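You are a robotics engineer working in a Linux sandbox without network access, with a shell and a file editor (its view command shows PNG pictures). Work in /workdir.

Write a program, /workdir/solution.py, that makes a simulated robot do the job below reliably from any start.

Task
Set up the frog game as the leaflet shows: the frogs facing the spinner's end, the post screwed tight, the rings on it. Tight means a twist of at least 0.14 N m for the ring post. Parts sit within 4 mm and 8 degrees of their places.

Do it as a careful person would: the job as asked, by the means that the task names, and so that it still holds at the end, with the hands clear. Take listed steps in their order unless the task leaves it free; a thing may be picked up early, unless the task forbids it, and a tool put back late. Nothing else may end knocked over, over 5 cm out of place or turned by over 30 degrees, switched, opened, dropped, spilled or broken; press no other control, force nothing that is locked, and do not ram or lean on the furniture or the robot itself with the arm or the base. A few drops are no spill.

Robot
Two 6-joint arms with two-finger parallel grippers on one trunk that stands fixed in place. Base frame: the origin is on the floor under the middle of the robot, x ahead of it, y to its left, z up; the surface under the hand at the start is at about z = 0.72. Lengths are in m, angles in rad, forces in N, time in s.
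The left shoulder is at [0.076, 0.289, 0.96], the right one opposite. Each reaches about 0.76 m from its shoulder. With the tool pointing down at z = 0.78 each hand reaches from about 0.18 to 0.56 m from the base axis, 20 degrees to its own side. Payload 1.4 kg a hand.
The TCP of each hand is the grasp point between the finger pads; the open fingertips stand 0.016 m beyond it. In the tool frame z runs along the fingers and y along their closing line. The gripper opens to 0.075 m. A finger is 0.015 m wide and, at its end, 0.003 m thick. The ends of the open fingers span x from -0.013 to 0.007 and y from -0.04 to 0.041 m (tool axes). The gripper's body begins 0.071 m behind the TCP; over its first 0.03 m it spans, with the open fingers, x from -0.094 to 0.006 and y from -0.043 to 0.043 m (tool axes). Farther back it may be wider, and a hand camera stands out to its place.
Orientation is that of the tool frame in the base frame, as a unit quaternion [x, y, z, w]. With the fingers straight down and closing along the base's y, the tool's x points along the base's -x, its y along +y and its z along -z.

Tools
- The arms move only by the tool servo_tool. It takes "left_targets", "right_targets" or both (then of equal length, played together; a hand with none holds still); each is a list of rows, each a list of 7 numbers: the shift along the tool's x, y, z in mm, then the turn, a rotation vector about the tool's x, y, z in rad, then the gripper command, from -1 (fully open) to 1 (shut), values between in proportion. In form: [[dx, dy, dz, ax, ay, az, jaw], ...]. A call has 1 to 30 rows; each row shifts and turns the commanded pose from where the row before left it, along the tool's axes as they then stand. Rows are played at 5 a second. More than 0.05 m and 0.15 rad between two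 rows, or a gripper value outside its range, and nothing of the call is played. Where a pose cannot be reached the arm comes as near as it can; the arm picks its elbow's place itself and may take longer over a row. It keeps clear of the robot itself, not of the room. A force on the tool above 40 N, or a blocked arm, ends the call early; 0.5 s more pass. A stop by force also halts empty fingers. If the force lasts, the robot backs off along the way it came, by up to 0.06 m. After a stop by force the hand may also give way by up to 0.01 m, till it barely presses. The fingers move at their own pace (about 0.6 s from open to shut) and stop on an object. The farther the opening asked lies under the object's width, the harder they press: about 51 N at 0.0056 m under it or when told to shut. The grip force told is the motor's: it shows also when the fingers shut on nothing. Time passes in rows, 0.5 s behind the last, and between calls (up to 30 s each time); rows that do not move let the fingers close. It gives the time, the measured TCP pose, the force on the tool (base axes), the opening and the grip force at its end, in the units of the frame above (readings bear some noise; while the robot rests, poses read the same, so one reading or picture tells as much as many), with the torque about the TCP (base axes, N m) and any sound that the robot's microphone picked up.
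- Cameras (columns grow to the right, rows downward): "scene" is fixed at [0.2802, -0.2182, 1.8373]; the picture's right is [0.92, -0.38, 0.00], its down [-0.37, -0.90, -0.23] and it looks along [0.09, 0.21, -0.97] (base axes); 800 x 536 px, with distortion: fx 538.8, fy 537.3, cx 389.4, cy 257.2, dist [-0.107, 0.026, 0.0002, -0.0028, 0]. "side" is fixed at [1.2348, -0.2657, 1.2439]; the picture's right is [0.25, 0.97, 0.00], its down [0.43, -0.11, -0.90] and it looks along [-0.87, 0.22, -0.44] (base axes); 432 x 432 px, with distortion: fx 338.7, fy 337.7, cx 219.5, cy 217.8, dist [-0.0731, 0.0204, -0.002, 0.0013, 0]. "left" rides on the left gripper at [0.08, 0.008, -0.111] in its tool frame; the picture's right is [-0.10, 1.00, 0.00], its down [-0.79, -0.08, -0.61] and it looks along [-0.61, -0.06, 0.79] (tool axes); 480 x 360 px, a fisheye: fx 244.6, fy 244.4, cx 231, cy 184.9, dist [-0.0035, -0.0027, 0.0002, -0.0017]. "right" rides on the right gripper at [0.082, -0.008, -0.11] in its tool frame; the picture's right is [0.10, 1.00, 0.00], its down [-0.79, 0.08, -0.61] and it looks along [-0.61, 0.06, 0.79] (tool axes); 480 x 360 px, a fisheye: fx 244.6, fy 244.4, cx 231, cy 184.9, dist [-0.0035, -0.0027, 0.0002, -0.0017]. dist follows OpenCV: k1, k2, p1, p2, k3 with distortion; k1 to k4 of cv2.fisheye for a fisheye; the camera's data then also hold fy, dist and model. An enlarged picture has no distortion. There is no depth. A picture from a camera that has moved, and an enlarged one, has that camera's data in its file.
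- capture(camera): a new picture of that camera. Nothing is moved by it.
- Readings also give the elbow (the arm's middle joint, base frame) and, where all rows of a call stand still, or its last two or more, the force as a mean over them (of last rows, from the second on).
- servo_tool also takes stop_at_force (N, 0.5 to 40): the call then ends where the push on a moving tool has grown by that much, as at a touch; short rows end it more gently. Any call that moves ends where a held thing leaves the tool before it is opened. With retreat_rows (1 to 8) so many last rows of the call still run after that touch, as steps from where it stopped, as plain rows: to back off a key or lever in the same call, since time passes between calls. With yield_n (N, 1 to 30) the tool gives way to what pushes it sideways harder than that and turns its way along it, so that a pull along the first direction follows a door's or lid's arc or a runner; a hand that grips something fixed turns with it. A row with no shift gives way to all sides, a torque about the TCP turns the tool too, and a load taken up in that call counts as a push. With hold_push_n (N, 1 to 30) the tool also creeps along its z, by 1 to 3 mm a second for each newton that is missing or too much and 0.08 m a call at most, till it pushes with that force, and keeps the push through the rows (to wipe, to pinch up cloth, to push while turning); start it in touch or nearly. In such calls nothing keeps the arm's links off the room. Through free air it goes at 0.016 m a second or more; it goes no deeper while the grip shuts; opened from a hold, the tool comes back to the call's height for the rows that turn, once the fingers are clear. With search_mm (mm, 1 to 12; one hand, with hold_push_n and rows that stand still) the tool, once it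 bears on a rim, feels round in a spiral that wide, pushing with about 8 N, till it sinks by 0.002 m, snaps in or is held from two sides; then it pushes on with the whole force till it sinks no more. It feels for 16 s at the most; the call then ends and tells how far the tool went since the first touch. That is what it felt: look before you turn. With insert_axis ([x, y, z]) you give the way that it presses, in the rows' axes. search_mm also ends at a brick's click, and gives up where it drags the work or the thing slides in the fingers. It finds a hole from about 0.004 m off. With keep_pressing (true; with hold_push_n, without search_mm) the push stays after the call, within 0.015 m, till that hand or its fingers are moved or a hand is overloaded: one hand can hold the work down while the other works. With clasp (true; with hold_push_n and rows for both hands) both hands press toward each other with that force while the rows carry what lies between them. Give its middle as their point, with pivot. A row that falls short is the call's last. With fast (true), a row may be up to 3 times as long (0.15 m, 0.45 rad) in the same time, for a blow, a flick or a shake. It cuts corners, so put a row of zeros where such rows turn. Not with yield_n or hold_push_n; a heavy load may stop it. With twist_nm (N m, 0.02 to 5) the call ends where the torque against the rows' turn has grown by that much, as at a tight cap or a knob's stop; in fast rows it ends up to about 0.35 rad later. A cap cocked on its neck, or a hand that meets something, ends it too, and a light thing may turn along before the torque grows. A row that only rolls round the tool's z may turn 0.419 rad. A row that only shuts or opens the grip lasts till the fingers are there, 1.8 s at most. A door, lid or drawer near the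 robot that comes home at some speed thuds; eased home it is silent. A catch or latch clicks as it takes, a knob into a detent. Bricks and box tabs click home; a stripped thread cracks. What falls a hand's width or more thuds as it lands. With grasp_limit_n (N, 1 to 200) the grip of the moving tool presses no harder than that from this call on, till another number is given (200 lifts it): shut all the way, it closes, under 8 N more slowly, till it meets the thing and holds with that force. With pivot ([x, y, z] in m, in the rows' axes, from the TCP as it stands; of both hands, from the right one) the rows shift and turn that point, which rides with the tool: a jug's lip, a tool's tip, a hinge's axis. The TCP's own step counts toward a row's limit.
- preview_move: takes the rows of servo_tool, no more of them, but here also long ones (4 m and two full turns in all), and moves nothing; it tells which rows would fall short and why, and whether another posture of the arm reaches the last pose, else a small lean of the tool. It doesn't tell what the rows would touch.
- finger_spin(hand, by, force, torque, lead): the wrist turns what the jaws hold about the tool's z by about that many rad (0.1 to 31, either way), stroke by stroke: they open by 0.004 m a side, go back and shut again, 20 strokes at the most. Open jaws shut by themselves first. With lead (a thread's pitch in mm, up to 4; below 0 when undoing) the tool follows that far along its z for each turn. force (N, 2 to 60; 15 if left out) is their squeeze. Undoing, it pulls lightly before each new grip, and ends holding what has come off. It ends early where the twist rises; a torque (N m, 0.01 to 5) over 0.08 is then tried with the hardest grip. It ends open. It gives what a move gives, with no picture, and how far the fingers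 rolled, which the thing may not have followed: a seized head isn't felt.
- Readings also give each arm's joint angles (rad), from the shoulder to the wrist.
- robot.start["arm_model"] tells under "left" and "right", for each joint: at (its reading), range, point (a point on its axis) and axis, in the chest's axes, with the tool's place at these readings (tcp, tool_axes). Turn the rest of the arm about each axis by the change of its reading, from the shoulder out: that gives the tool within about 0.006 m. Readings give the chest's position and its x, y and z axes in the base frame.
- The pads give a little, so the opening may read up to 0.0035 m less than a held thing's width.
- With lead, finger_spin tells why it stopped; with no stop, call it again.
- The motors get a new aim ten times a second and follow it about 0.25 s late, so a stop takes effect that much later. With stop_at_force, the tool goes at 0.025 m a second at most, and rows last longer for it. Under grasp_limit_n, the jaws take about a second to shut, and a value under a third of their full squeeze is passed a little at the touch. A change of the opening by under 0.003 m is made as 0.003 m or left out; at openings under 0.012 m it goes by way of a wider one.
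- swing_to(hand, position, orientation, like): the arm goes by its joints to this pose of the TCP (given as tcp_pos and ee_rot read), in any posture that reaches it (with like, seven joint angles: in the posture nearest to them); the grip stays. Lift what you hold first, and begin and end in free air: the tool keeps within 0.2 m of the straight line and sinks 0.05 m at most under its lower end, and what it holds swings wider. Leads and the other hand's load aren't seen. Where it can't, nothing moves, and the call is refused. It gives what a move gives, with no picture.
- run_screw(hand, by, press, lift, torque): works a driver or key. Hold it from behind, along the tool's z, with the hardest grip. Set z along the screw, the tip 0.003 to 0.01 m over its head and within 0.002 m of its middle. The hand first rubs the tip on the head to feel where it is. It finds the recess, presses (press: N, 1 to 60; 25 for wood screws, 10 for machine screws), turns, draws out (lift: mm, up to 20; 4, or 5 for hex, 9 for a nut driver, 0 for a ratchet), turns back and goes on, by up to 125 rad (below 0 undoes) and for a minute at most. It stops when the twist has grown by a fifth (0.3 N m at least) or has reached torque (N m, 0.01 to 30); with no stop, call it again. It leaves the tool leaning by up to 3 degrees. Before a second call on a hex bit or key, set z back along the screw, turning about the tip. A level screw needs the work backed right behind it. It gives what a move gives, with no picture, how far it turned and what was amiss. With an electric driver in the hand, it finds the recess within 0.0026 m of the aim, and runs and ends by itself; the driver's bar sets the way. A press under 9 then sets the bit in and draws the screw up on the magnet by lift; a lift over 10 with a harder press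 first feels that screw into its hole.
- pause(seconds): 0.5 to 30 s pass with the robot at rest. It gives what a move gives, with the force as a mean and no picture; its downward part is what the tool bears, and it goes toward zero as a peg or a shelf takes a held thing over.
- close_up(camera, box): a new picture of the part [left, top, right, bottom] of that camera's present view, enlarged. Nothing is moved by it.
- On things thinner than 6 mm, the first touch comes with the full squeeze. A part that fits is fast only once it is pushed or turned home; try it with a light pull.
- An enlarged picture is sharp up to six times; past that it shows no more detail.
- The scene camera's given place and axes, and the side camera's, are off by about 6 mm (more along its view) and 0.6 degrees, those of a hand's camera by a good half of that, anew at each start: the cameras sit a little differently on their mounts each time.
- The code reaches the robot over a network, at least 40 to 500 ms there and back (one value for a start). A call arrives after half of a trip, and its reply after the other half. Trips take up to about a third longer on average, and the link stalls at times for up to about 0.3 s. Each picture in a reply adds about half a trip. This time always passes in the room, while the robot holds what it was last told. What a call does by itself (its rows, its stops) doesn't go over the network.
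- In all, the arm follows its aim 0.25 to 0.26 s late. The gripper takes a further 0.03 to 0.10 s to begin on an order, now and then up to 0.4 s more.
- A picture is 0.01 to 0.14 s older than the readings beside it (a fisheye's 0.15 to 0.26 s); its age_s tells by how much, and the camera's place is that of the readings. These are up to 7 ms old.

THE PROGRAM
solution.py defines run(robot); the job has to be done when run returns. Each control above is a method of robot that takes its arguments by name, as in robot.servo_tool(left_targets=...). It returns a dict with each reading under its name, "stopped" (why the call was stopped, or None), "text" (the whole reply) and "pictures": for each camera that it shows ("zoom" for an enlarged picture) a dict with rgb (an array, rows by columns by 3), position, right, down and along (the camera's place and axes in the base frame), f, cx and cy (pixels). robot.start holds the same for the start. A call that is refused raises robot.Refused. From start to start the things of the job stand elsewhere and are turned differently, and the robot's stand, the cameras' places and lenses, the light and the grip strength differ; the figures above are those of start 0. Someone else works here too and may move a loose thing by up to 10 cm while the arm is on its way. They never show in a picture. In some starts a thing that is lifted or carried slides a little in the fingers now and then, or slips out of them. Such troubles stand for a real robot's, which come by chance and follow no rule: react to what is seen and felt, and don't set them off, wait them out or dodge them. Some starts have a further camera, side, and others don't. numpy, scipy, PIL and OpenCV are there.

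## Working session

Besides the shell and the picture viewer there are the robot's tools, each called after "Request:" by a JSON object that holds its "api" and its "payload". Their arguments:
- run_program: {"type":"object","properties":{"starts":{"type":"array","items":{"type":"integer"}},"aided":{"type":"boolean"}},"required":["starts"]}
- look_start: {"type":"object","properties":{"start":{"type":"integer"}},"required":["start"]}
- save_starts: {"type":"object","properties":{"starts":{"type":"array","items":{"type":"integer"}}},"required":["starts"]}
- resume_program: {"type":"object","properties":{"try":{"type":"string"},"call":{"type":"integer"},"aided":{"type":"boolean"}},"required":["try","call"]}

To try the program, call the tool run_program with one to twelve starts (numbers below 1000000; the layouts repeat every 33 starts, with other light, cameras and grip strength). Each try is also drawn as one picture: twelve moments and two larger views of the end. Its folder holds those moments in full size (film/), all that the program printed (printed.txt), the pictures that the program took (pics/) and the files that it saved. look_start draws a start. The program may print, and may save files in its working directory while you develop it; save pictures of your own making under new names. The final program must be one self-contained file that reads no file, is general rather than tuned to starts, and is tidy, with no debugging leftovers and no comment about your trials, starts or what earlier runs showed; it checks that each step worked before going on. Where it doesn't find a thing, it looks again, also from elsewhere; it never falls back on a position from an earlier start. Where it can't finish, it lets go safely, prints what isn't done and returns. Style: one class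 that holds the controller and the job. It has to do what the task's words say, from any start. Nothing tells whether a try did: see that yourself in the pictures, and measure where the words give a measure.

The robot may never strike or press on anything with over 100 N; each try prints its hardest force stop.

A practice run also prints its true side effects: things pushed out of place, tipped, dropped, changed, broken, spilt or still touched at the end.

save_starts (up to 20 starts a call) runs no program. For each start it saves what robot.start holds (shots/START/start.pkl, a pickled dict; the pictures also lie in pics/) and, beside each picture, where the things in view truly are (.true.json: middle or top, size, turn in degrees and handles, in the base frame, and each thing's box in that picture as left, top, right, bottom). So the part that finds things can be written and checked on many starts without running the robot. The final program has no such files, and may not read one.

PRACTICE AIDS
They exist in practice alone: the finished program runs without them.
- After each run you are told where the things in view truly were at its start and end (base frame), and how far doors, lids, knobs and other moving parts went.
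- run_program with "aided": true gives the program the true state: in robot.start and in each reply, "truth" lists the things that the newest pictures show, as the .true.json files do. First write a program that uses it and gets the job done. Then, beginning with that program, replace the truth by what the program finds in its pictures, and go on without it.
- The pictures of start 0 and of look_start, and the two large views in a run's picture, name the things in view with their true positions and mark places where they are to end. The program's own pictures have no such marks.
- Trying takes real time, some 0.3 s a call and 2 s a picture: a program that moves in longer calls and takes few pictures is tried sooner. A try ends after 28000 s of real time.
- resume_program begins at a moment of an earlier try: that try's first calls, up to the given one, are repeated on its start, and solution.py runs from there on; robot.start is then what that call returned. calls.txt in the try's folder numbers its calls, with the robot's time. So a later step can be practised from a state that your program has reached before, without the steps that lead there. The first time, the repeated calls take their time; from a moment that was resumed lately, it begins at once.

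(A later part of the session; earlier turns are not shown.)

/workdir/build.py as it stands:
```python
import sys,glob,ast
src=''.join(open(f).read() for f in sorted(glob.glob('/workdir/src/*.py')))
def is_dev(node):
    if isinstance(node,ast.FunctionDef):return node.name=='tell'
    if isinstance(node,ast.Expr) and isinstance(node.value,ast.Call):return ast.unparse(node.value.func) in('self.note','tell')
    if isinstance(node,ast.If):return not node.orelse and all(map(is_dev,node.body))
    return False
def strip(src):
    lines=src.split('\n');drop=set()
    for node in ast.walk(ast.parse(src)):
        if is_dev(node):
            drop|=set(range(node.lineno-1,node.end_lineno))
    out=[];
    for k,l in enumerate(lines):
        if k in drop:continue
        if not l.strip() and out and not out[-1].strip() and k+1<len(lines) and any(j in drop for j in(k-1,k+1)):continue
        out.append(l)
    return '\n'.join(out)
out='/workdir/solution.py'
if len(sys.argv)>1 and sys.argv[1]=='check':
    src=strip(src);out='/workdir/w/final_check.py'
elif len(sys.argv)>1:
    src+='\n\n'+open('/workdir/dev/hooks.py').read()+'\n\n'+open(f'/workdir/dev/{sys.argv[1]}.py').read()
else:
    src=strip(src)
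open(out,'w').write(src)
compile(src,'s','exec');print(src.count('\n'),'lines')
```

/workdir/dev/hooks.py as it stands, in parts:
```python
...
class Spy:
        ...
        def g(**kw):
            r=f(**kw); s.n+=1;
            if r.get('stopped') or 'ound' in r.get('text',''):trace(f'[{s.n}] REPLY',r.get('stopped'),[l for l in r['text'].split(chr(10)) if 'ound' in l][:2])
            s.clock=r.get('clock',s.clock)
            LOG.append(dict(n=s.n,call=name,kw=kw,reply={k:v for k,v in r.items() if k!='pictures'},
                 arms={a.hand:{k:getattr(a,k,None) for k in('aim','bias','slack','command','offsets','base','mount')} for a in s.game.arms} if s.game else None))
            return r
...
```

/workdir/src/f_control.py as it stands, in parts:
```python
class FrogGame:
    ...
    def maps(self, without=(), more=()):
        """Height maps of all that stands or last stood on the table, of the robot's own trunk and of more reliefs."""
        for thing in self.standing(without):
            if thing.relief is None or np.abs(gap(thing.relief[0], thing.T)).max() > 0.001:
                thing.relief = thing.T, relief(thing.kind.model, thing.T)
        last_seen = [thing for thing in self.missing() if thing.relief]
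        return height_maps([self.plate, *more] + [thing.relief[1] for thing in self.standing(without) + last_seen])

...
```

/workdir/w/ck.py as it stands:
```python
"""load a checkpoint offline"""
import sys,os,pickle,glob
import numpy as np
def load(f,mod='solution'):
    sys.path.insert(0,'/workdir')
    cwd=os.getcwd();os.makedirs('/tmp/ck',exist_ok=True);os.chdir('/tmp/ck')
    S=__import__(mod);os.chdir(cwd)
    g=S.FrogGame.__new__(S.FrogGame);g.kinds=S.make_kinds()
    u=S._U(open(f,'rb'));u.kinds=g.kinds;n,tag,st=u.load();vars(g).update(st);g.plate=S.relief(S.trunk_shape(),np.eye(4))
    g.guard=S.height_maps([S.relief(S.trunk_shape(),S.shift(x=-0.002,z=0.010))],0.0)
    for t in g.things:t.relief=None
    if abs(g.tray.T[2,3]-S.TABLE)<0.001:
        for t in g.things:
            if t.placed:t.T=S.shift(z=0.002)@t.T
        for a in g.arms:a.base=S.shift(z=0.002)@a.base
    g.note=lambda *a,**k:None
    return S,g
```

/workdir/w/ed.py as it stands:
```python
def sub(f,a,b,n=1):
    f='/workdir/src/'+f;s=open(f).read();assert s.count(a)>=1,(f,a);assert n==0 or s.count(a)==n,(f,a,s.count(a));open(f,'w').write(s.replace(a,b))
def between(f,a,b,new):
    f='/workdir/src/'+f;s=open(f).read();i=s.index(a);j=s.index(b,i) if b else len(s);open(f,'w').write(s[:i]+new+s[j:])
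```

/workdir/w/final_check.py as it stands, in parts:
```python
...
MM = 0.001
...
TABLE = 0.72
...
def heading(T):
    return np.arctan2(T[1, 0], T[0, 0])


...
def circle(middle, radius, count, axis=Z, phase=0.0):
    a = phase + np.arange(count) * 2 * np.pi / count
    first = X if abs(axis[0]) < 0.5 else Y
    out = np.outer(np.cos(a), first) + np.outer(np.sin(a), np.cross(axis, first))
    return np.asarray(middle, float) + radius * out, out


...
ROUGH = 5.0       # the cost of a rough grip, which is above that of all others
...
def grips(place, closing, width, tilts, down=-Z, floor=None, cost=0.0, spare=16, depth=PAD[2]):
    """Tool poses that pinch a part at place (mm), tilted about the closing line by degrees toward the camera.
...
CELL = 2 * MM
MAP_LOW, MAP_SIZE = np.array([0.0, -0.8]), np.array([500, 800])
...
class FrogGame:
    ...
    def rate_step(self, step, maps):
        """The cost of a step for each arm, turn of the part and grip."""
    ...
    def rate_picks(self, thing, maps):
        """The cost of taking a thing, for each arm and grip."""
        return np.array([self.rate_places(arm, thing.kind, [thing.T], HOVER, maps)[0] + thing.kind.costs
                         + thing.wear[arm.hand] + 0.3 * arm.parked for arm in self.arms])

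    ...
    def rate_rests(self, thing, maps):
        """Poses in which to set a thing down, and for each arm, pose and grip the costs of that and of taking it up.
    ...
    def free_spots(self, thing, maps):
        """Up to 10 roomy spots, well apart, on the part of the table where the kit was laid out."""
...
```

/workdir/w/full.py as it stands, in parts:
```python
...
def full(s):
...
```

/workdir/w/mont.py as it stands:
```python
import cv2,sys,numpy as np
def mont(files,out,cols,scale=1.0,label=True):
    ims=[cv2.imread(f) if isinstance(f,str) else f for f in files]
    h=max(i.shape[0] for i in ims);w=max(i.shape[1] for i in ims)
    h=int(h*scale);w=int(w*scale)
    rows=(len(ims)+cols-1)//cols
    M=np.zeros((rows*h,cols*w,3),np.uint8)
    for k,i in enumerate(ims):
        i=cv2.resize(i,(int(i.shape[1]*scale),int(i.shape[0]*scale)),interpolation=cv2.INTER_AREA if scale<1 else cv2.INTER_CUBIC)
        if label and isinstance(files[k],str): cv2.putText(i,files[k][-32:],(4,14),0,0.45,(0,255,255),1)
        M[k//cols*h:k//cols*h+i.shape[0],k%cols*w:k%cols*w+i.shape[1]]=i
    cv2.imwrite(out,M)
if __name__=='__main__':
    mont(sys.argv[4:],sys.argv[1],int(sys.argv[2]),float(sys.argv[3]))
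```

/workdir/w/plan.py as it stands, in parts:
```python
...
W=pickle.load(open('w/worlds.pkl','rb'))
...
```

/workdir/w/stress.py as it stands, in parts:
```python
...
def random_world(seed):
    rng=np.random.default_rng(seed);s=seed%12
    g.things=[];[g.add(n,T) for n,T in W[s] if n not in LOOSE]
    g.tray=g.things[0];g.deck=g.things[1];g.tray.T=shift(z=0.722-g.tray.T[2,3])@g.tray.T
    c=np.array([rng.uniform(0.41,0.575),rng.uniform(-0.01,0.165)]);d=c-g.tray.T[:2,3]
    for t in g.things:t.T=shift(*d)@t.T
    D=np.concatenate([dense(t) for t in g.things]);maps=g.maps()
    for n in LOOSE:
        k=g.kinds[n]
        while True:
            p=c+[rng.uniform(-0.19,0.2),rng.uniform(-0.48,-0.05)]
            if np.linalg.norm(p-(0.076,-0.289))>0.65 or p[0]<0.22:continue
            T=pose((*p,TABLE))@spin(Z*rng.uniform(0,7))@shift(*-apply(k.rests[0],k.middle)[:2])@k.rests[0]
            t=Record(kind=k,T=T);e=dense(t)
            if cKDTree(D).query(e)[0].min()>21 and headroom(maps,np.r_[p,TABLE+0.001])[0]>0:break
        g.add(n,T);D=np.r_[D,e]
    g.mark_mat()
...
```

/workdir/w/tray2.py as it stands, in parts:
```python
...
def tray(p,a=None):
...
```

```bash
cd /workdir; cat > w/dbg.py <<'E'
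from stress import *
import full as F
def tilts(t,idx):return np.degrees(np.arccos(-(t.T@t.kind.grips[idx])[:,2,2])).round()
orig=g.plan
def plan(thing,step,clear_of=()):
    p=orig(thing,step,clear_of)
    if not np.isfinite(p.cost) and not clear_of:
        kind=thing.kind;maps=g.maps([thing]);picks=g.rate_picks(thing,maps);puts=g.rate_step(step,maps)
        print('NOPLAN',kind.name,(thing.T[:3,3]*1e3).round(),round(np.degrees(heading(thing.T))),'tray',(g.tray.T[:2,3]*1e3).round())
        for k,h in enumerate('lr'):
            i=np.flatnonzero(np.isfinite(picks[k]));print(' pick',h,i[:20],tilts(thing,i)[:20],kind.costs[i][:20])
            i=np.flatnonzero(np.isfinite(puts[k]).any(0));print(' put',h,i[:30])
        print(' spots',(np.array(g.free_spots(thing,maps))[:,:2]*1e3).round().tolist())
        rests,down,up=g.rate_rests(thing,maps)
        ok=np.isfinite(picks[:,None]+down).any((0,2));print(' first rests',ok.sum(),np.unique((rests[ok][:,:2,3]*100).round(),axis=0).tolist())
        up=up+np.where(kind.costs<ROUGH,kind.costs,np.inf);on=np.isfinite(up+puts.min(1,keepdims=True)).any((0,2));print(' final rests',on.sum(),np.unique((rests[on][:,:2,3]*100).round(),axis=0).tolist())
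        print(' regrip possible at first rests',np.isfinite(up[:,ok]).any((0,2)).sum())
        im=np.clip((maps[0]-TABLE)*1500+(maps[0]>TABLE+0.001)*60+g.mat*25,0,255).astype(np.uint8);im=cv2.cvtColor(im,cv2.COLOR_GRAY2BGR)
        for s in g.free_spots(thing,maps):cv2.circle(im,tuple(((np.array(s[:2])-MAP_LOW)/CELL).astype(int)[::-1].tolist()),3,(0,255,0),-1)
        cv2.circle(im,tuple(((thing.T[:2,3]-MAP_LOW)/CELL).astype(int)[::-1].tolist()),5,(0,0,255),-1)
        cv2.imwrite(f'w/np_{S_}_{kind.name[:2]}.png',im[50:400,150:700][::-1,::-1])
    return p
g.plan=plan
for S_ in eval(sys.argv[1]):
    rng=np.random.default_rng(S_)
    for a in g.arms:a.offsets=rng.normal(0,1,6)*[0.005,0.01,0.005,0.05,0.02,0.05]
    random_world(S_);F.full(S_)
E
rm -f w/np_*; OMP_NUM_THREADS=1 python3 w/dbg.py "[102,104,108]"; python3 w/mont.py w/m.png 2 1.2 w/np_*
```

```text
NOPLAN large frog [ 634. -283.  720.] 44 tray [436.  93.]
 pick l [] [] []
 put l [18 19 20 21 22 23 24]
 pick r [275] [26.] [6.]
 put r [22 23 24]
 spots [[407.0, 283.0], [407.0, 333.0], [409.0, 383.0], [409.0, 433.0], [445.0, 469.0], [451.0, 307.0], [453.0, 357.0], [453.0, 407.0], [489.0, 443.0], [497.0, 285.0]]
 first rests 0 []
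 final rests 78 [[41.0, 28.0], [41.0, 33.0], [41.0, 38.0], [41.0, 43.0], [44.0, 47.0], [45.0, 31.0], [45.0, 36.0], [45.0, 41.0], [49.0, 44.0], [50.0, 28.0]]
 regrip possible at first rests 0
102 BAD 25s [436.  93.] la:[rLR [ 634. -283.]]
NOPLAN spinner [ 707. -173.  730.] 141 tray [515. 113.]
 pick l [] [] []
 put l [ 0  1  2  3  4  5  6  7  9 10 11 12 13 14 15 16 18 19 20 21 22 23 24 25 27 28 29 30 31 32]
 pick r [] [] []
 put r [ 5  6  7  8 14 15 16 17 23 24 25 26 32 33 34 35 41 42 43 44 50 51 52 53 59 60 61 62 68 69]
 spots [[451.0, -145.0], [513.0, 479.0], [517.0, 403.0], [521.0, 329.0], [461.0, -95.0], [549.0, 443.0], [555.0, 367.0], [561.0, 299.0], [587.0, 407.0], [587.0, 477.0]]
 first rests 0 []
 final rests 116 [[45.0, -15.0], [46.0, -10.0], [51.0, 48.0], [52.0, 33.0], [52.0, 40.0], [55.0, 44.0], [56.0, 30.0], [56.0, 37.0], [59.0, 41.0], [59.0, 48.0]]
 regrip possible at first rests 0
NOPLAN side board [ 586. -164.  726.] 4 tray [515. 113.]
 pick l [] [] []
 put l [ 1  2  3  4  5  6  7  8  9 10 22 23 24 25 26 27 28 29 30 31 47 48 49 50 51 52 53 54 55 72]
 pick r [ 2  3 23 24 25 26 27 28 29 48 49 50 51 52 53 54 73 74 75 76] [10. 18. 10. 18. 26. 34. 42. 50. 58. 18. 26. 34. 42. 50. 58. 66. 26. 34. 42. 50.] [0.334 0.334 0.111 0.111 0.111 0.111 0.111 0.111 0.111 0.003 0.003 0.003 0.003 0.003 0.003 0.003 0.049 0.049 0.049 0.049]
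 put r []
 spots [[457.0, -171.0], [513.0, 479.0], [517.0, 403.0], [521.0, 329.0], [549.0, 443.0], [555.0, 367.0], [561.0, 299.0], [587.0, 407.0], [587.0, 477.0], [597.0, 335.0]]
 first rests 8 [[46.0, -17.0]]
 final rests 66 [[46.0, -17.0], [51.0, 48.0], [52.0, 33.0], [52.0, 40.0], [55.0, 44.0], [56.0, 30.0], [56.0, 37.0], [59.0, 41.0], [59.0, 48.0], [60.0, 34.0]]
 regrip possible at first rests 8
104 BAD 17s [548. 111.] DRAGr60 [-33.   2.] -13 sp:[LR [ 707. -173.]]
NOPLAN small frog [ 496. -284.  720.] -76 tray [520.  82.]
 pick l [] [] []
 put l [19 20 21 22 23 24]
 pick r [19 20 21 22 23 24 28 29 30 31 32 33 34 35 36 37 42 43 44 45] [10. 18. 26. 34. 42. 50. 30. 22. 14.  6.  2. 10. 18. 26. 34. 42. 30. 22. 14.  6.] [0.  0.  0.  0.  0.  0.  1.5 1.5 1.5 1.5 1.5 1.5 1.5 1.5 1.5 1.5 1.5 1.5 1.5 1.5]
 put r []
 spots [[473.0, 425.0], [481.0, 365.0], [489.0, 307.0], [517.0, 401.0], [517.0, 451.0], [527.0, 341.0], [535.0, 287.0], [561.0, 425.0], [565.0, 375.0], [573.0, 321.0]]
 first rests 0 []
 final rests 75 [[47.0, 43.0], [48.0, 36.0], [49.0, 31.0], [52.0, 40.0], [52.0, 45.0], [53.0, 34.0], [54.0, 29.0], [56.0, 43.0], [57.0, 32.0], [57.0, 38.0]]
 regrip possible at first rests 0
NOPLAN small frog [ 693. -349.  720.] -119 tray [520.  82.]
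 pick l [] [] []
 put l [19 20 21 22 23 24]
 pick r [ 23  24  80  81 218 219 220 221 242 243 244 245 246 265 266 267 268 289 290 291] [42. 50. 40. 46. 40. 44. 48. 52. 40. 44. 48. 52. 56. 36. 40. 44. 48. 36. 40. 44.] [0. 0. 3. 3. 5. 5. 5. 5. 6. 6. 6. 6. 6. 5. 5. 5. 5. 6. 6. 6.]
 put r []
 spots [[473.0, 425.0], [481.0, 365.0], [489.0, 307.0], [517.0, 401.0], [517.0, 451.0], [527.0, 341.0], [535.0, 287.0], [561.0, 425.0], [565.0, 375.0], [573.0, 321.0]]
 first rests 0 []
 final rests 75 [[47.0, 43.0], [48.0, 36.0], [49.0, 31.0], [52.0, 40.0], [52.0, 45.0], [53.0, 34.0], [54.0, 29.0], [56.0, 43.0], [57.0, 32.0], [57.0, 38.0]]
 regrip possible at first rests 0
NOPLAN spinner [ 592. -325.  730.] 16 tray [520.  82.]
 pick l [] [] []
 put l [ 1  2  3  4  5  6  7  8 10 11 12 13 14 15 16 17 19 20 21 22 23 24 25 26 28 29 30 31 32 33]
 pick r [ 98  99 100 101 102 103 104 122 123 124 125 126 127 128 146 147 148 149 150 151] [18. 26. 32. 36. 40. 44. 48. 18. 26. 32. 36. 40. 44. 48. 18. 26. 32. 36. 40. 44.] [5. 5. 5. 5. 5. 5. 5. 5. 5. 5. 5. 5. 5. 5. 5. 5. 5. 5. 5. 5.]
 put r [ 3  4  5  6  7  8 12 13 14 15 16 17 21 22 23 24 25 26 30 31 32 33 34 35 39 40 41 42 43 44]
 spots [[473.0, 425.0], [481.0, 365.0], [489.0, 307.0], [517.0, 401.0], [517.0, 451.0], [527.0, 341.0], [535.0, 287.0], [561.0, 425.0], [565.0, 375.0], [573.0, 321.0]]
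 first rests 0 []
 final rests 120 [[47.0, 43.0], [48.0, 36.0], [49.0, 31.0], [52.0, 40.0], [52.0, 45.0], [53.0, 34.0], [54.0, 29.0], [56.0, 43.0], [57.0, 32.0], [57.0, 38.0]]
 regrip possible at first rests 0
108 BAD 17s [551. 101.] DRAGl70 [-32. -18.] 15 le:l5/50 sm:[rL [ 496. -284.]] sp:[rLR [ 592. -325.]] ba:l5/74
```

View /workdir/w/m.png

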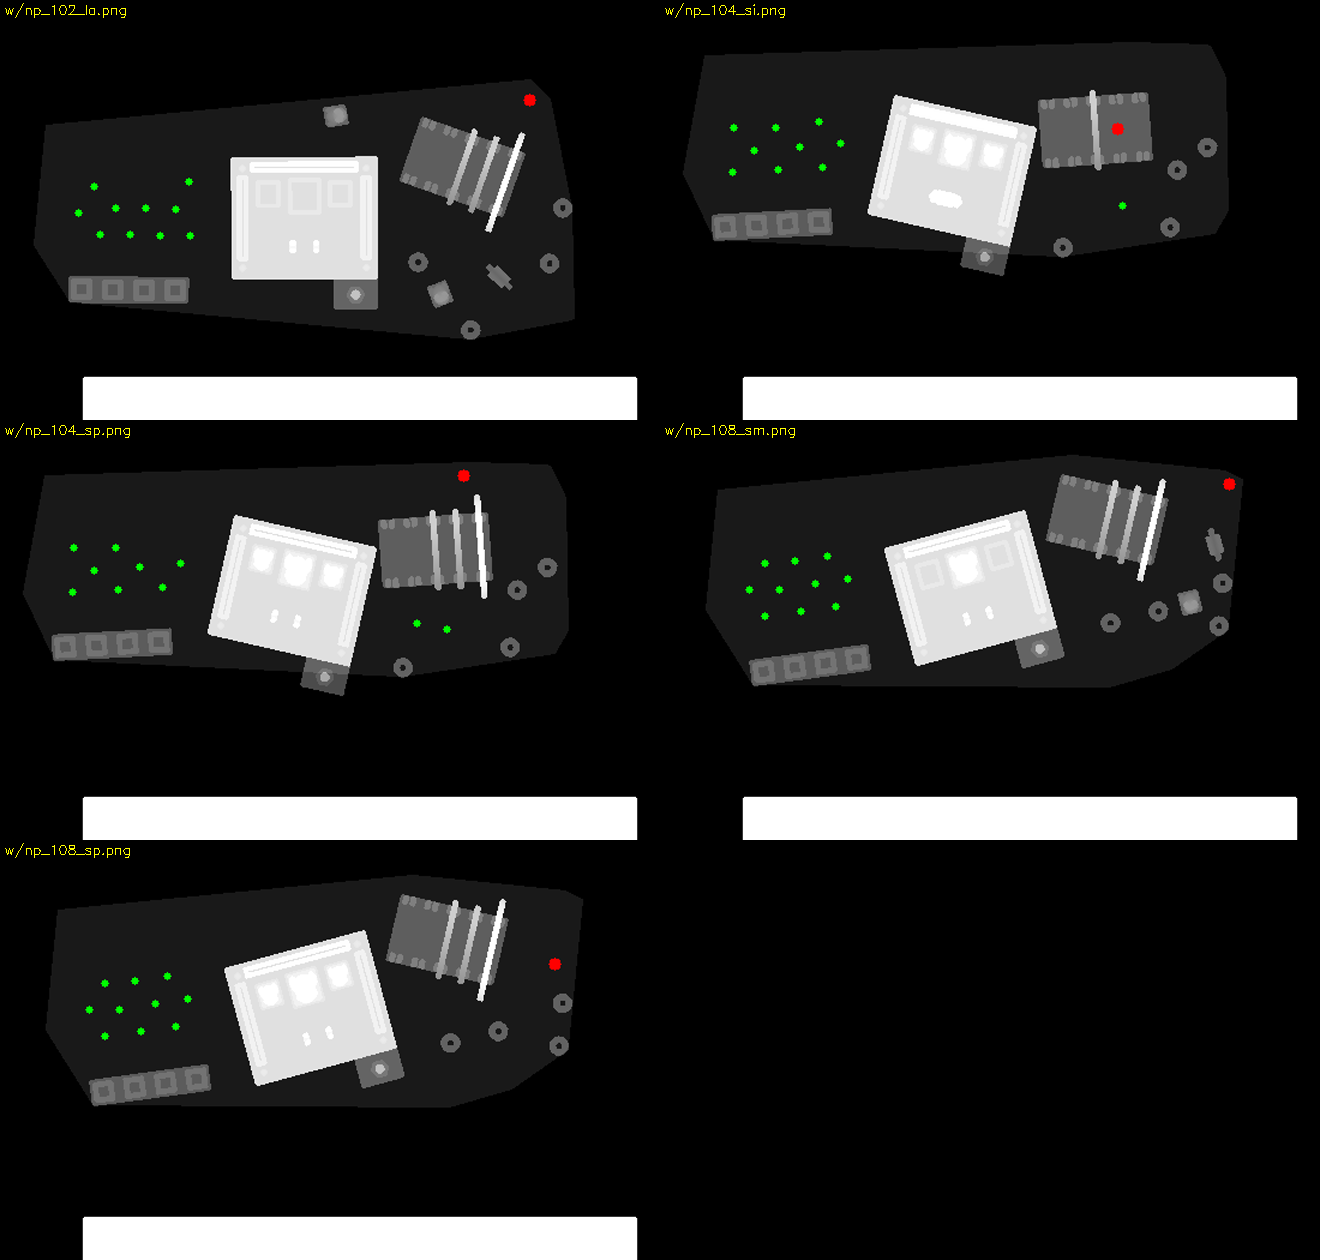

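```bash
cd /workdir/w; python3 - <<'E'
from ed import *
between('h_handle.py','''    def free_spots(self''','''    def mark_mat''','''    def free_spots(self, thing, maps):
        """Roomy spots, well apart, on the part of the table where the kit was laid out: most on the thing's side."""
        taken = (maps[0] > TABLE + MM) | ~self.mat
        room = cv2.distanceTransform((~taken).astype(np.uint8), cv2.DIST_L2, 5) * CELL
        places = (np.indices(MAP_SIZE).transpose(1, 2, 0) + 0.5) * CELL + MAP_LOW
        worth = np.where(room > thing.kind.radius + 0.004, np.minimum(room, 0.07) + 0.1 - 0.1 * places[..., 0], 0)
        near = (places[..., 1] > self.tray.T[1, 3]) == (thing.T[1, 3] > self.tray.T[1, 3])
        spots = []
        for side in [near] * 9 + [~near] * 3:
            best = np.unravel_index(np.argmax(worth * side), worth.shape)
            if worth[best] > 0:
                worth[np.linalg.norm(places - places[best], axis=2) < 0.05] = 0
                spots.append((*places[best], TABLE))
        return spots

''')
E
cd ..; sed -i 's/^    g.tray=g.things\[0\];g.deck=g.things\[1\];g.tray.T=shift(z=0.722-g.tray.T\[2,3\])@g.tray.T$/&;g.add("stand",g.deck.T)/' w/stress.py w/plan.py; grep -n stand w/stress.py w/plan.py; python3 -c "
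import pickle;W=pickle.load(open('w/worlds.pkl','rb'));print([(n,T[:3,3].round(3)) for n,T in W[0]][:4])"; (OMP_NUM_THREADS=1 python3 w/full.py rand "[102,104,108,*range(116,128)]" > w/t1.txt 2>&1 & OMP_NUM_THREADS=1 python3 w/full.py rand "range(128,143)" > w/t2.txt 2>&1; wait); cat w/t1.txt w/t2.txt
```

```text
w/stress.py:14:    g.tray=g.things[0];g.deck=g.things[1];g.tray.T=shift(z=0.722-g.tray.T[2,3])@g.tray.T;g.add("stand",g.deck.T)
w/plan.py:9:    g.tray=g.things[0];g.deck=g.things[1];g.tray.T=shift(z=0.722-g.tray.T[2,3])@g.tray.T;g.add("stand",g.deck.T)
[('tray', array([ 0.457, -0.005,  0.72 ])), ('deck', array([0.476, 0.288, 0.75 ])), ('rack', array([ 0.54, -0.25,  0.72])), ('divider', array([ 0.557, -0.176,  0.726]))]
102 ok 33s [436.  93.] la:r15/26R>l1/18
104 BAD 19s [548. 111.] DRAGr60 [-33.   2.] -13 sp:[LR [ 707. -173.]]
108 ok 17s [551. 101.] DRAGl70 [-32. -18.] 15 le:l5/50 sp:r11/26R>l2/30 ba:l5/74
116 ok 40s [438. 143.] ri:r5/50
117 ok 15s [554.  18.] DRAGr50 [-30. -10.] -10 RESCUE ring sm:r5/50 sp:r11/40R>r2/30
118 ok 17s [564. 154.] DRAGl40 [-22.   2.] -9 la:l6/50 ba:r5/74
119 BAD 18s [568. 118.] DRAGl40 DRAGl10 [-30. -23.] -3 ba:r6/74 si:[rLR [ 698. -151.]]
120 ok 19s [551.  -0.] DRAGr40 [-32.  -1.] -6 po:r20/48R>r9/8>r5/48>r1/0
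121 ok 18s [514.  42.] DRAGr30 [-26.  -6.] -4
122 ok 13s [546.  21.] DRAGr40 [-24.  -8.] -8
123 ok 20s [523.  -1.] DRAGr30 [-20.   5.] -6
124 BAD 18s [540. 128.] DRAGl30 DRAGr10 [-28. -25.] -2 po:r19/32R>r7/48>r1/0 ba:r5/74 si:[rLR [ 681. -140.]]
125 ok 19s [551.  76.] DRAGl40 DRAGl10 DRAGr10 [-35. -12.] -2 ba:r5/74
126 ok 39s [411. 155.]
127 ok 28s [420.  27.] sm:r5/34 sp:r13/18R>r2/10
128 ok 22s [519.  73.] DRAGl30 [-25. -16.] -1 ba:r5/74
129 ok 20s [473.  31.] RESCUE large frog
130 BAD 15s [485.   4.] sm:[LR [ 668. -270.]]
131 ok 21s [517.  95.] DRAGl40 [-35. -13.] 4 ba:r5/74
132 ok 36s [434. 131.] RESCUE spinner
133 BAD 13s [571.  80.] DRAGl40 DRAGl10 [-35. -15.] -3 ba:r6/74 si:[rLR [ 707. -154.]]
134 BAD 14s [570.  78.] DRAGl40 DRAGl10 [-33. -18.] -4 sp:r12/44R>r3/40 ba:r5/74 si:[rLR [ 703. -149.]]
135 ok 34s [500.  39.] DRAGr20 [-13.   3.] -4 RESCUE large frog RESCUE ring sm:r6/26
136 ok 25s [431.   2.]
137 ok 12s [552.  38.] DRAGr40 [-35.  -8.] -5 sm:r5/50
138 ok 27s [505. 127.] DRAGl40 [-19.  13.] -9
139 ok 23s [479.  91.] DRAGl20 [-15. -13.] 1 sm:r5/50 sp:r6/10
140 ok 19s [520.  99.] DRAGr40 [-22.  -1.] -9
141 ok 20s [531. 165.] DRAGl60 [-33. -18.] -12
142 ok 34s [414.   9.] sp:r5/10 ri:r5/24
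```

```bash
cd /workdir; python3 - <<'E'
import pickle,numpy as np,re,glob
W=pickle.load(open('w/worlds.pkl','rb'))
for s in range(12):
    d={}
    for n,T in W[s]:d.setdefault(n,T)
    print(s,(d['tray'][:2,3]*1e3).round(),round(np.degrees(np.arctan2(d['tray'][1,0],d['tray'][0,0]))),(d['rack'][:2,3]*1e3).round(),((d['rack']-d['tray'])[:2,3]*1e3).round())
E
cat > w/lay.py <<'E'
from ck import *
for s in range(12,33):
    fs=sorted(glob.glob(f'/workdir/runs/*_start{s}/ck_*_-1_*.pkl'))
    if not fs:continue
    S,g=load(fs[0]);r=[t for t in g.things if t.kind.name=='rack'][0]
    print(s,(g.tray.T[:2,3]*1e3).round(),round(np.degrees(S.heading(g.tray.T))),(r.T[:2,3]*1e3).round(),((r.T-g.tray.T)[:2,3]*1e3).round())
E
python3 build.py p3; cd w; python3 lay.py
```

```text
0 [457.  -5.] -90 [ 540. -250.] [  82. -246.]
1 [442.  60.] -91 [ 578. -174.] [ 136. -234.]
2 [515.  89.] -90 [ 648. -138.] [ 133. -227.]
3 [417. 104.] -90 [ 503. -153.] [  86. -257.]
4 [493.  97.] -90 [ 635. -170.] [ 142. -267.]
5 [513. 158.] -90 [584. -73.] [  71. -231.]
6 [509.   2.] -90 [ 594. -261.] [  85. -263.]
7 [517. 152.] -90 [ 621. -102.] [ 104. -254.]
8 [459. 103.] -90 [ 494. -134.] [  34. -237.]
9 [450.   5.] -90 [ 553. -270.] [ 103. -275.]
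10 [512.  55.] -90 [ 580. -176.] [  68. -231.]
11 [568.  -5.] -91 [ 698. -274.] [ 130. -269.]
2440 lines
12 [456.  92.] -90 [ 508. -181.] [  53. -272.]
13 [456. 202.] -91 [610. -55.] [ 154. -257.]
14 [565.  35.] -91 [ 689. -214.] [ 124. -249.]
15 [452. 100.] -90 [ 546. -128.] [  94. -228.]
16 [439.  48.] -90 [ 563. -204.] [ 125. -251.]
17 [456. 152.] -90 [ 593. -115.] [ 137. -267.]
18 [466.  88.] -91 [ 603. -172.] [ 137. -260.]
19 [465.  99.] -89 [ 521. -139.] [  56. -238.]
20 [499. 156.] -90 [564. -83.] [  65. -239.]
```

Request:
{"api": "run_program", "payload": {"starts": [35,37,38,39]}}

```text
start 35: the program ran to its end; ended at 1226 s after 595 calls; force stops 0; side effects: none; picture: runs/058_start35/film.png
truly, at the start (base frame, m): green game deck middle [0.556, 0.415, 0.76], turned -95.0 degrees; blue lane divider middle [0.637, -0.052, 0.748], turned 1.0 degrees; red side board middle [0.639, -0.128, 0.763], turned 1.0 degrees; blue lane divider middle [0.638, -0.09, 0.748], turned 1.0 degrees; red side board middle [0.639, -0.166, 0.763], turned 1.0 degrees; yellow back board middle [0.64, -0.204, 0.783], turned 1.0 degrees; game leg middle [0.393, 0.411, 0.77], turned -105.0 degrees; game leg middle [0.379, 0.361, 0.77], turned -105.0 degrees; game leg middle [0.366, 0.311, 0.77], turned -105.0 degrees; game leg middle [0.352, 0.26, 0.77], turned -105.0 degrees; large brass frog middle [0.506, -0.147, 0.749], turned -78.0 degrees; small brass frog middle [0.32, 0.114, 0.742], turned 3.0 degrees; small brass frog middle [0.586, -0.335, 0.742], turned -114.0 degrees; paddle spinner middle [0.415, -0.1, 0.73], turned -135.0 degrees; brass throwing ring middle [0.473, -0.321, 0.724], turned -88.0 degrees; brass throwing ring middle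 [0.393, -0.247, 0.724], turned 172.0 degrees
truly, at the end (base frame, m): green game deck middle [0.469, 0.085, 0.823], turned -87.0 degrees; blue lane divider middle [0.471, 0.054, 0.752], turned 3.0 degrees; red side board middle [0.475, -0.017, 0.85], turned 3.0 degrees; blue lane divider middle [0.468, 0.118, 0.752], turned 3.0 degrees; red side board middle [0.462, 0.188, 0.85], turned 4.0 degrees; yellow back board middle [0.554, 0.089, 0.87], turned 93.0 degrees; game leg middle [0.381, 0.184, 0.775], turned 93.0 degrees; game leg middle [0.559, -0.012, 0.775], turned -177.0 degrees; game leg middle [0.547, 0.194, 0.775], turned -87.0 degrees; game leg middle [0.393, -0.022, 0.775], turned -177.0 degrees; large brass frog middle [0.506, 0.087, 0.842], turned -87.0 degrees; small brass frog middle [0.505, 0.148, 0.835], turned -86.0 degrees; small brass frog middle [0.513, 0.028, 0.835], turned -87.0 degrees; paddle spinner middle [0.421, 0.082, 0.832], turned -87.0 degrees; brass throwing ring middle [0.347, -0.006, 0.775], turned 162.0 degrees; brass throwing ring middle [0.347, -0.007, 0.766], turned -135.0 degrees
DONE

start 37: the program ran to its end; ended at 1128 s after 597 calls; force stops 0; side effects: none; picture: runs/058_start37/film.png
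truly, at the start (base frame, m): green game deck middle [0.541, 0.416, 0.76], turned -86.0 degrees; blue lane divider middle [0.63, -0.091, 0.748], turned 13.0 degrees; red side board middle [0.647, -0.165, 0.763], turned 13.0 degrees; blue lane divider middle [0.638, -0.128, 0.748], turned 13.0 degrees; red side board middle [0.655, -0.202, 0.763], turned 13.0 degrees; yellow back board middle [0.664, -0.239, 0.783], turned 13.0 degrees; game leg middle [0.378, 0.48, 0.77], turned -93.0 degrees; game leg middle [0.376, 0.428, 0.77], turned -93.0 degrees; game leg middle [0.373, 0.376, 0.77], turned -93.0 degrees; game leg middle [0.371, 0.324, 0.77], turned -93.0 degrees; large brass frog middle [0.483, -0.14, 0.749], turned 7.0 degrees; small brass frog middle [0.605, -0.339, 0.742], turned 101.0 degrees; small brass frog middle [0.517, -0.25, 0.742], turned 94.0 degrees; paddle spinner middle [0.387, -0.366, 0.73], turned 69.0 degrees; brass throwing ring middle [0.378, -0.082, 0.724], turned -94.0 degrees; brass throwing ring middle [0.425, -0.163, 0.724], turned -171.0 degrees
truly, at the end (base frame, m): green game deck middle [0.47, 0.086, 0.823], turned -86.0 degrees; blue lane divider middle [0.472, 0.055, 0.752], turned 4.0 degrees; red side board middle [0.464, 0.189, 0.85], turned 3.0 degrees; blue lane divider middle [0.468, 0.118, 0.752], turned 4.0 degrees; red side board middle [0.477, -0.016, 0.85], turned 4.0 degrees; yellow back board middle [0.555, 0.092, 0.87], turned 94.0 degrees; game leg middle [0.56, -0.011, 0.775], turned -86.0 degrees; game leg middle [0.381, 0.184, 0.775], turned 93.0 degrees; game leg middle [0.394, -0.021, 0.775], turned -176.0 degrees; game leg middle [0.547, 0.195, 0.775], turned -86.0 degrees; large brass frog middle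 [0.506, 0.089, 0.842], turned -87.0 degrees; small brass frog middle [0.514, 0.028, 0.835], turned -87.0 degrees; small brass frog middle [0.506, 0.149, 0.835], turned -85.0 degrees; paddle spinner middle [0.435, 0.084, 0.816], turned 94.0 degrees; brass throwing ring middle [0.348, -0.007, 0.766], turned 115.0 degrees; brass throwing ring middle [0.348, -0.006, 0.775], turned 48.0 degrees
DONE

start 38: the program ran to its end; ended at 972 s after 453 calls; force stops 0; side effects: none; picture: runs/058_start38/film.png
truly, at the start (base frame, m): green game deck middle [0.56, 0.436, 0.76], turned -93.0 degrees; blue lane divider middle [0.571, -0.006, 0.748], turned 5.0 degrees; red side board middle [0.578, -0.081, 0.763], turned 5.0 degrees; blue lane divider middle [0.575, -0.043, 0.748], turned 5.0 degrees; red side board middle [0.581, -0.119, 0.763], turned 5.0 degrees; yellow back board middle [0.585, -0.157, 0.783], turned 5.0 degrees; game leg middle [0.373, 0.498, 0.77], turned -83.0 degrees; game leg middle [0.379, 0.446, 0.77], turned -83.0 degrees; game leg middle [0.386, 0.395, 0.77], turned -83.0 degrees; game leg middle [0.392, 0.343, 0.77], turned -83.0 degrees; large brass frog middle [0.434, -0.2, 0.749], turned 140.0 degrees; small brass frog middle [0.347, -0.316, 0.742], turned 122.0 degrees; small brass frog middle [0.411, -0.305, 0.742], turned -144.0 degrees; paddle spinner middle [0.519, -0.272, 0.73], turned 117.0 degrees; brass throwing ring middle [0.345, -0.019, 0.724], turned -176.0 degrees; brass throwing ring middle [0.4, -0.107, 0.724], turned -82.0 degrees
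truly, at the end (base frame, m): green game deck middle [0.486, 0.158, 0.823], turned -98.0 degrees; blue lane divider middle [0.491, 0.19, 0.752], turned -8.0 degrees; red side board middle [0.578, -0.08, 0.763], turned 5.0 degrees; blue lane divider middle [0.482, 0.126, 0.752], turned -7.0 degrees; red side board middle [0.581, -0.118, 0.763], turned 5.0 degrees; yellow back board middle [0.585, -0.156, 0.783], turned 5.0 degrees; game leg middle [0.418, 0.271, 0.775], turned 82.0 degrees; game leg middle [0.555, 0.045, 0.775], turned -98.0 degrees; game leg middle [0.391, 0.067, 0.775], turned -98.0 degrees; game leg middle [0.583, 0.249, 0.775], turned -97.0 degrees; large brass frog middle [0.522, 0.153, 0.842], turned -97.0 degrees; small brass frog middle [0.533, 0.212, 0.835], turned -98.0 degrees; small brass frog middle [0.518, 0.093, 0.835], turned -98.0 degrees; paddle spinner middle [0.519, -0.272, 0.73], turned 117.0 degrees; brass throwing ring middle [0.345, -0.019, 0.724], turned -176.0 degrees; brass throwing ring middle [0.4, -0.107, 0.724], turned -82.0 degrees
FAILED the spinner is not seen where it was

start 39: the program ran to its end; ended at 1208 s after 621 calls; force stops 0; side effects: none; picture: runs/058_start39/film.png
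truly, at the start (base frame, m): green game deck middle [0.549, 0.32, 0.76], turned -96.0 degrees; blue lane divider middle [0.614, -0.192, 0.748], turned -20.0 degrees; red side board middle [0.589, -0.264, 0.763], turned -20.0 degrees; blue lane divider middle [0.602, -0.228, 0.748], turned -20.0 degrees; red side board middle [0.576, -0.299, 0.763], turned -20.0 degrees; yellow back board middle [0.563, -0.335, 0.783], turned -20.0 degrees; game leg middle [0.388, 0.37, 0.77], turned -90.0 degrees; game leg middle [0.387, 0.318, 0.77], turned -90.0 degrees; game leg middle [0.387, 0.266, 0.77], turned -90.0 degrees; game leg middle [0.386, 0.214, 0.77], turned -90.0 degrees; large brass frog middle [0.358, -0.167, 0.749], turned -111.0 degrees; small brass frog middle [0.675, -0.05, 0.742], turned -72.0 degrees; small brass frog middle [0.316, -0.088, 0.742], turned -98.0 degrees; paddle spinner middle [0.362, -0.335, 0.73], turned -115.0 degrees; brass throwing ring middle [0.552, -0.45, 0.724], turned 99.0 degrees; brass throwing ring middle [0.333, -0.231, 0.724], turned -101.0 degrees
truly, at the end (base frame, m): green game deck middle [0.494, 0.006, 0.823], turned -94.0 degrees; blue lane divider middle [0.492, -0.026, 0.752], turned -4.0 degrees; red side board middle [0.487, -0.097, 0.85], turned -4.0 degrees; blue lane divider middle [0.497, 0.037, 0.752], turned -4.0 degrees; red side board middle [0.502, 0.108, 0.85], turned -4.0 degrees; yellow back board middle [0.58, -0.001, 0.87], turned 86.0 degrees; game leg middle [0.404, -0.091, 0.775], turned -94.0 degrees; game leg middle [0.42, 0.114, 0.775], turned 85.0 degrees; game leg middle [0.57, -0.104, 0.775], turned 176.0 degrees; game leg middle [0.586, 0.101, 0.775], turned -94.0 degrees; large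 brass frog middle [0.531, 0.002, 0.842], turned -94.0 degrees; small brass frog middle [0.539, 0.063, 0.835], turned -94.0 degrees; small brass frog middle [0.53, -0.057, 0.835], turned -94.0 degrees; paddle spinner middle [0.447, 0.008, 0.832], turned -94.0 degrees; brass throwing ring middle [0.36, -0.07, 0.775], turned 107.0 degrees; brass throwing ring middle [0.361, -0.069, 0.748], turned -58.0 degrees
DONE
```

```bash
cd /workdir; for s in 37 38; do echo == $s; sed -n '/== checkpoint 11 /,/== checkpoint 12 /p' runs/058_start$s/trace.txt | cut -c1-170 | head -70; grep "spot spinner" runs/058_start$s/trace.txt; done
```

```text
== 37
== checkpoint 11 call 402 cpu 87
[402 772s] plan spinner hand=right cost=2.16 rest=False tilt=30.0 rough=False
[404 777s] locate spinner sup=0.95 n=181 sh=1.00 off=[-6.52  0.56 -0.46 -0.42  0.19 -0.25]
[406 780s] at grip index=3 closing=0.0 miss=[ 0.55  0.32 -0.62  0.1   0.09 -0.08]
[407 782s] shut width=52.8 force=53.1 miss=[ 0.18 -0.74 -0.46  0.29 -0.14  0.03]
[410 788s] held spinner sup=0.92 n=174 sh=0.92 off=[ 0.11 -6.71  4.56 -1.91 -0.04 -0.07] slid=True
[410 788s] locate deck sup=0.90 n=862 sh=0.64 off=[ 1.83 -0.32 -0.42  0.07 -0.51 -0.03]
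[414 793s] over     off=[-0.05  0.37 21.91  0.06  0.14  0.21]
[415 795s] landed   off=[-0.76  1.82 15.75  0.89  0.43 -0.12]
[416 801s] jiggled  off=[-1.59 -1.26 16.    0.06  0.39  0.08]
[417 802s] home     off=[-0.72  1.3  14.94  0.77  0.34 -0.17]
[421 807s] held spinner sup=0.80 n=177 sh=0.93 off=[ 0.1  -1.05  0.51  0.1  -0.1  -0.03] slid=False
[421 807s] locate deck sup=0.90 n=885 sh=0.65 off=[-0.79  0.44 -0.22  0.12 -0.42  0.09]
[423 809s] over     off=[-0.01 -0.17 22.3  -0.07 -0.18  0.1 ]
[424 811s] landed   off=[-1.35  1.69 15.67  0.71  0.44  0.01]
[425 818s] jiggled  off=[-0.06  0.99 16.88  0.58  0.22 -0.29]
[426 819s] home     off=[-0.71  1.86 -2.93  0.5  -0.09 -0.16]
[429 822s] locate deck sup=0.91 n=585 sh=0.44 off=[ 1.15  1.57  0.96  0.25 -0.4  -0.05]
[429 822s] inspect sup=0.62 n=153 sh=0.85 off=[ 1.77 -1.04  3.01  0.36 -0.05  0.19]
[429 822s]   other sup=0.57 n=162 sh=0.88 off=[ 1.89 -3.87  5.13  0.87  0.61  1.25] z=[1.04 1.81 3.04] astray=False
== checkpoint 12 call 429 cpu 90
[8 9s] spot spinner sup=0.74 n=232 sh=1.00 at=[ 390.34 -357.96  729.9 ]
== 38
== checkpoint 11 call 426 cpu 92
[428 911s] locate spinner sup=0.28 n=220 sh=1.00 off=[ 6.01 35.14 -0.83 -0.47 -0.13 19.52]
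[430 917s] search 
[430 917s] spot spinner sup=0.58 n=247 sh=1.00 at=[280.59 -13.44 729.9 ]
[430 917s] plan spinner hand=right cost=10.13 rest=True tilt=10.0 rough=True
[432 926s] locate spinner sup=0.27 n=224 sh=1.00 off=[11.6   0.97 -0.27  1.66 -0.57 -0.45]
[432 926s] TROUBLE the spinner is not seen where it was 
[435 930s] locate spinner sup=0.40 n=228 sh=1.00 off=[ 9.07  3.84  0.72  0.87 -0.22 -0.36]
[435 930s] spot spinner sup=0.58 n=178 sh=0.81 at=[ 278.56 -115.93  729.9 ]
[435 930s] plan spinner hand=right cost=4.58 rest=False tilt=20.0 rough=False
[437 936s] locate spinner sup=0.23 n=188 sh=1.00 off=[ 2.04 -1.12 -1.15  1.17  0.41  5.62]
[437 936s] TROUBLE the spinner is not seen where it was 
[440 941s] locate spinner sup=0.55 n=194 sh=1.00 off=[-25.94   1.27  -1.02  -0.65   0.23   4.32]
[440 941s] plan spinner hand=right cost=6.56 rest=False tilt=20.0 rough=False
[442 945s] locate spinner sup=0.19 n=189 sh=0.96 off=[12.97 -7.32 -0.4   0.86  0.01  1.4 ]
[442 945s] TROUBLE the spinner is not seen where it was 
[445 950s] locate spinner sup=0.46 n=178 sh=1.00 off=[-19.19   0.35   0.09   0.1    0.02   6.44]
[447 955s] search 
[448 955s] search 
[448 955s] spot spinner sup=0.55 n=230 sh=1.00 at=[280.62 -13.46 729.9 ]
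[448 955s] plan spinner hand=right cost=10.13 rest=True tilt=10.0 rough=True
[450 964s] locate spinner sup=0.27 n=221 sh=1.00 off=[-1.37 -2.43  1.07  0.56 -0.19  0.59]
[450 964s] TROUBLE the spinner is not seen where it was 
Traceback (most recent call last):
  File "solution.py", line 2432, in run
    g.complete(STEPS[k]);checkpoint(g,k+1)
    ~~~~~~~~~~^^^^^^^^^^
  File "solution.py", line 2310, in complete
    self.persist(self.advance, self.make_step(*row))
    ~~~~~~~~~~~~^^^^^^^^^^^^^^^^^^^^^^^^^^^^^^^^^^^^
  File "solution.py", line 2295, in persist
    if action(*arguments):
       ~~~~~~^^^^^^^^^^^^
  File "solution.py", line 2265, in advance
    self.take(step)
    ~~~~~~~~~^^^^^^
  File "solution.py", line 2203, in take
    self.pick_up(plan)
    ~~~~~~~~~~~~^^^^^^
  File "solution.py", line 2183, in pick_up
    if self.grasp(arm, plan.thing, plan.grip):
       ~~~~~~~~~~^^^^^^^^^^^^^^^^^^^^^^^^^^^^
  File "solution.py", line 1737, in grasp
    seen = self.insist(arm, self.shoot(arm, around(corners, 0.02)), thing, 0.014)
  File "solution.py", line 1338, in insist
    raise RuntimeError(f'the {thing.kind.name} is not seen where it was')
RuntimeError: the spinner is not seen where it was

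[453 972s] end 
[9 9s] spot spinner sup=0.56 n=247 sh=1.00 at=[280.64 -13.35 729.9 ]
[430 917s] spot spinner sup=0.58 n=247 sh=1.00 at=[280.59 -13.44 729.9 ]
[435 930s] spot spinner sup=0.58 n=178 sh=0.81 at=[ 278.56 -115.93  729.9 ]
[448 955s] spot spinner sup=0.55 n=230 sh=1.00 at=[280.62 -13.46 729.9 ]
```

```bash
cd /workdir/runs; python3 ../w/mont.py ../w/m.png 3 0.75 058_start37/v0404.jpg 058_start37/v0410.jpg 058_start37/v0421.jpg 058_start37/v0429.jpg 058_start38/v0009.jpg 058_start38/v0435.jpg; ls 058_start38/v000* 058_start38/v001[0-3]*; head -22 058_start38/trace.txt | cut -c1-120
```

```text
058_start38/v0008.jpg
058_start38/v0008.pkl
058_start38/v0009.jpg
058_start38/v0009.pkl
058_start38/v0010.jpg
058_start38/v0010.pkl
058_start38/v0012.jpg
058_start38/v0012.pkl
[8 9s] search 
[8 9s] spot large frog sup=0.83 n=415 sh=1.00 at=[ 432.39 -210.82  720.  ]
[8 9s] spot small frog sup=0.81 n=289 sh=1.00 at=[ 345.48 -327.85  720.  ]
[8 9s] spot small frog sup=0.78 n=293 sh=1.00 at=[ 409.74 -317.04  720.  ]
[8 9s] spot ring sup=0.84 n=149 sh=1.00 at=[ 398.65 -117.51  720.  ]
[8 9s] spot ring sup=0.86 n=150 sh=1.00 at=[ 344.44 -139.77  720.  ]
[8 9s] spot ring sup=0.88 n=150 sh=1.00 at=[ 356.16 -242.66  720.  ]
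[9 9s] search 
[9 9s] spot ring sup=0.78 n=147 sh=1.00 at=[344.29 -29.97 720.  ]
[9 9s] spot spinner sup=0.56 n=247 sh=1.00 at=[280.64 -13.35 729.9 ]
[10 9s] search 
[10 9s] spot post sup=0.89 n=174 sh=0.80 at=[ 640.83 -250.74  733.6 ]
[12 26s] cal sup=0.93 n=715 sh=0.84 
[14 30s] mount sup=0.98 n=184 sh=1.00 at=[  78.04    6.82 -106.52]
[15 30s] cal sup=0.85 n=541 sh=0.59 
[17 39s] cal sup=0.95 n=802 sh=0.86 
[19 42s] cal sup=0.94 n=839 sh=0.90 
[21 49s] cal sup=0.92 n=917 sh=0.92 
[21 49s] misfits m=[1.47 0.89 1.24 1.18 1.4 ] off=[ 12.86   5.29  -5.17 -73.73 -25.81   2.59] base=[-20.75  -9.74   4.1 
[24 60s] cal sup=0.88 n=796 sh=0.91 
[26 67s] mount sup=1.00 n=180 sh=1.00 at=[  80.75   -4.29 -111.9 ]
[27 67s] cal sup=0.89 n=626 sh=0.65 
```

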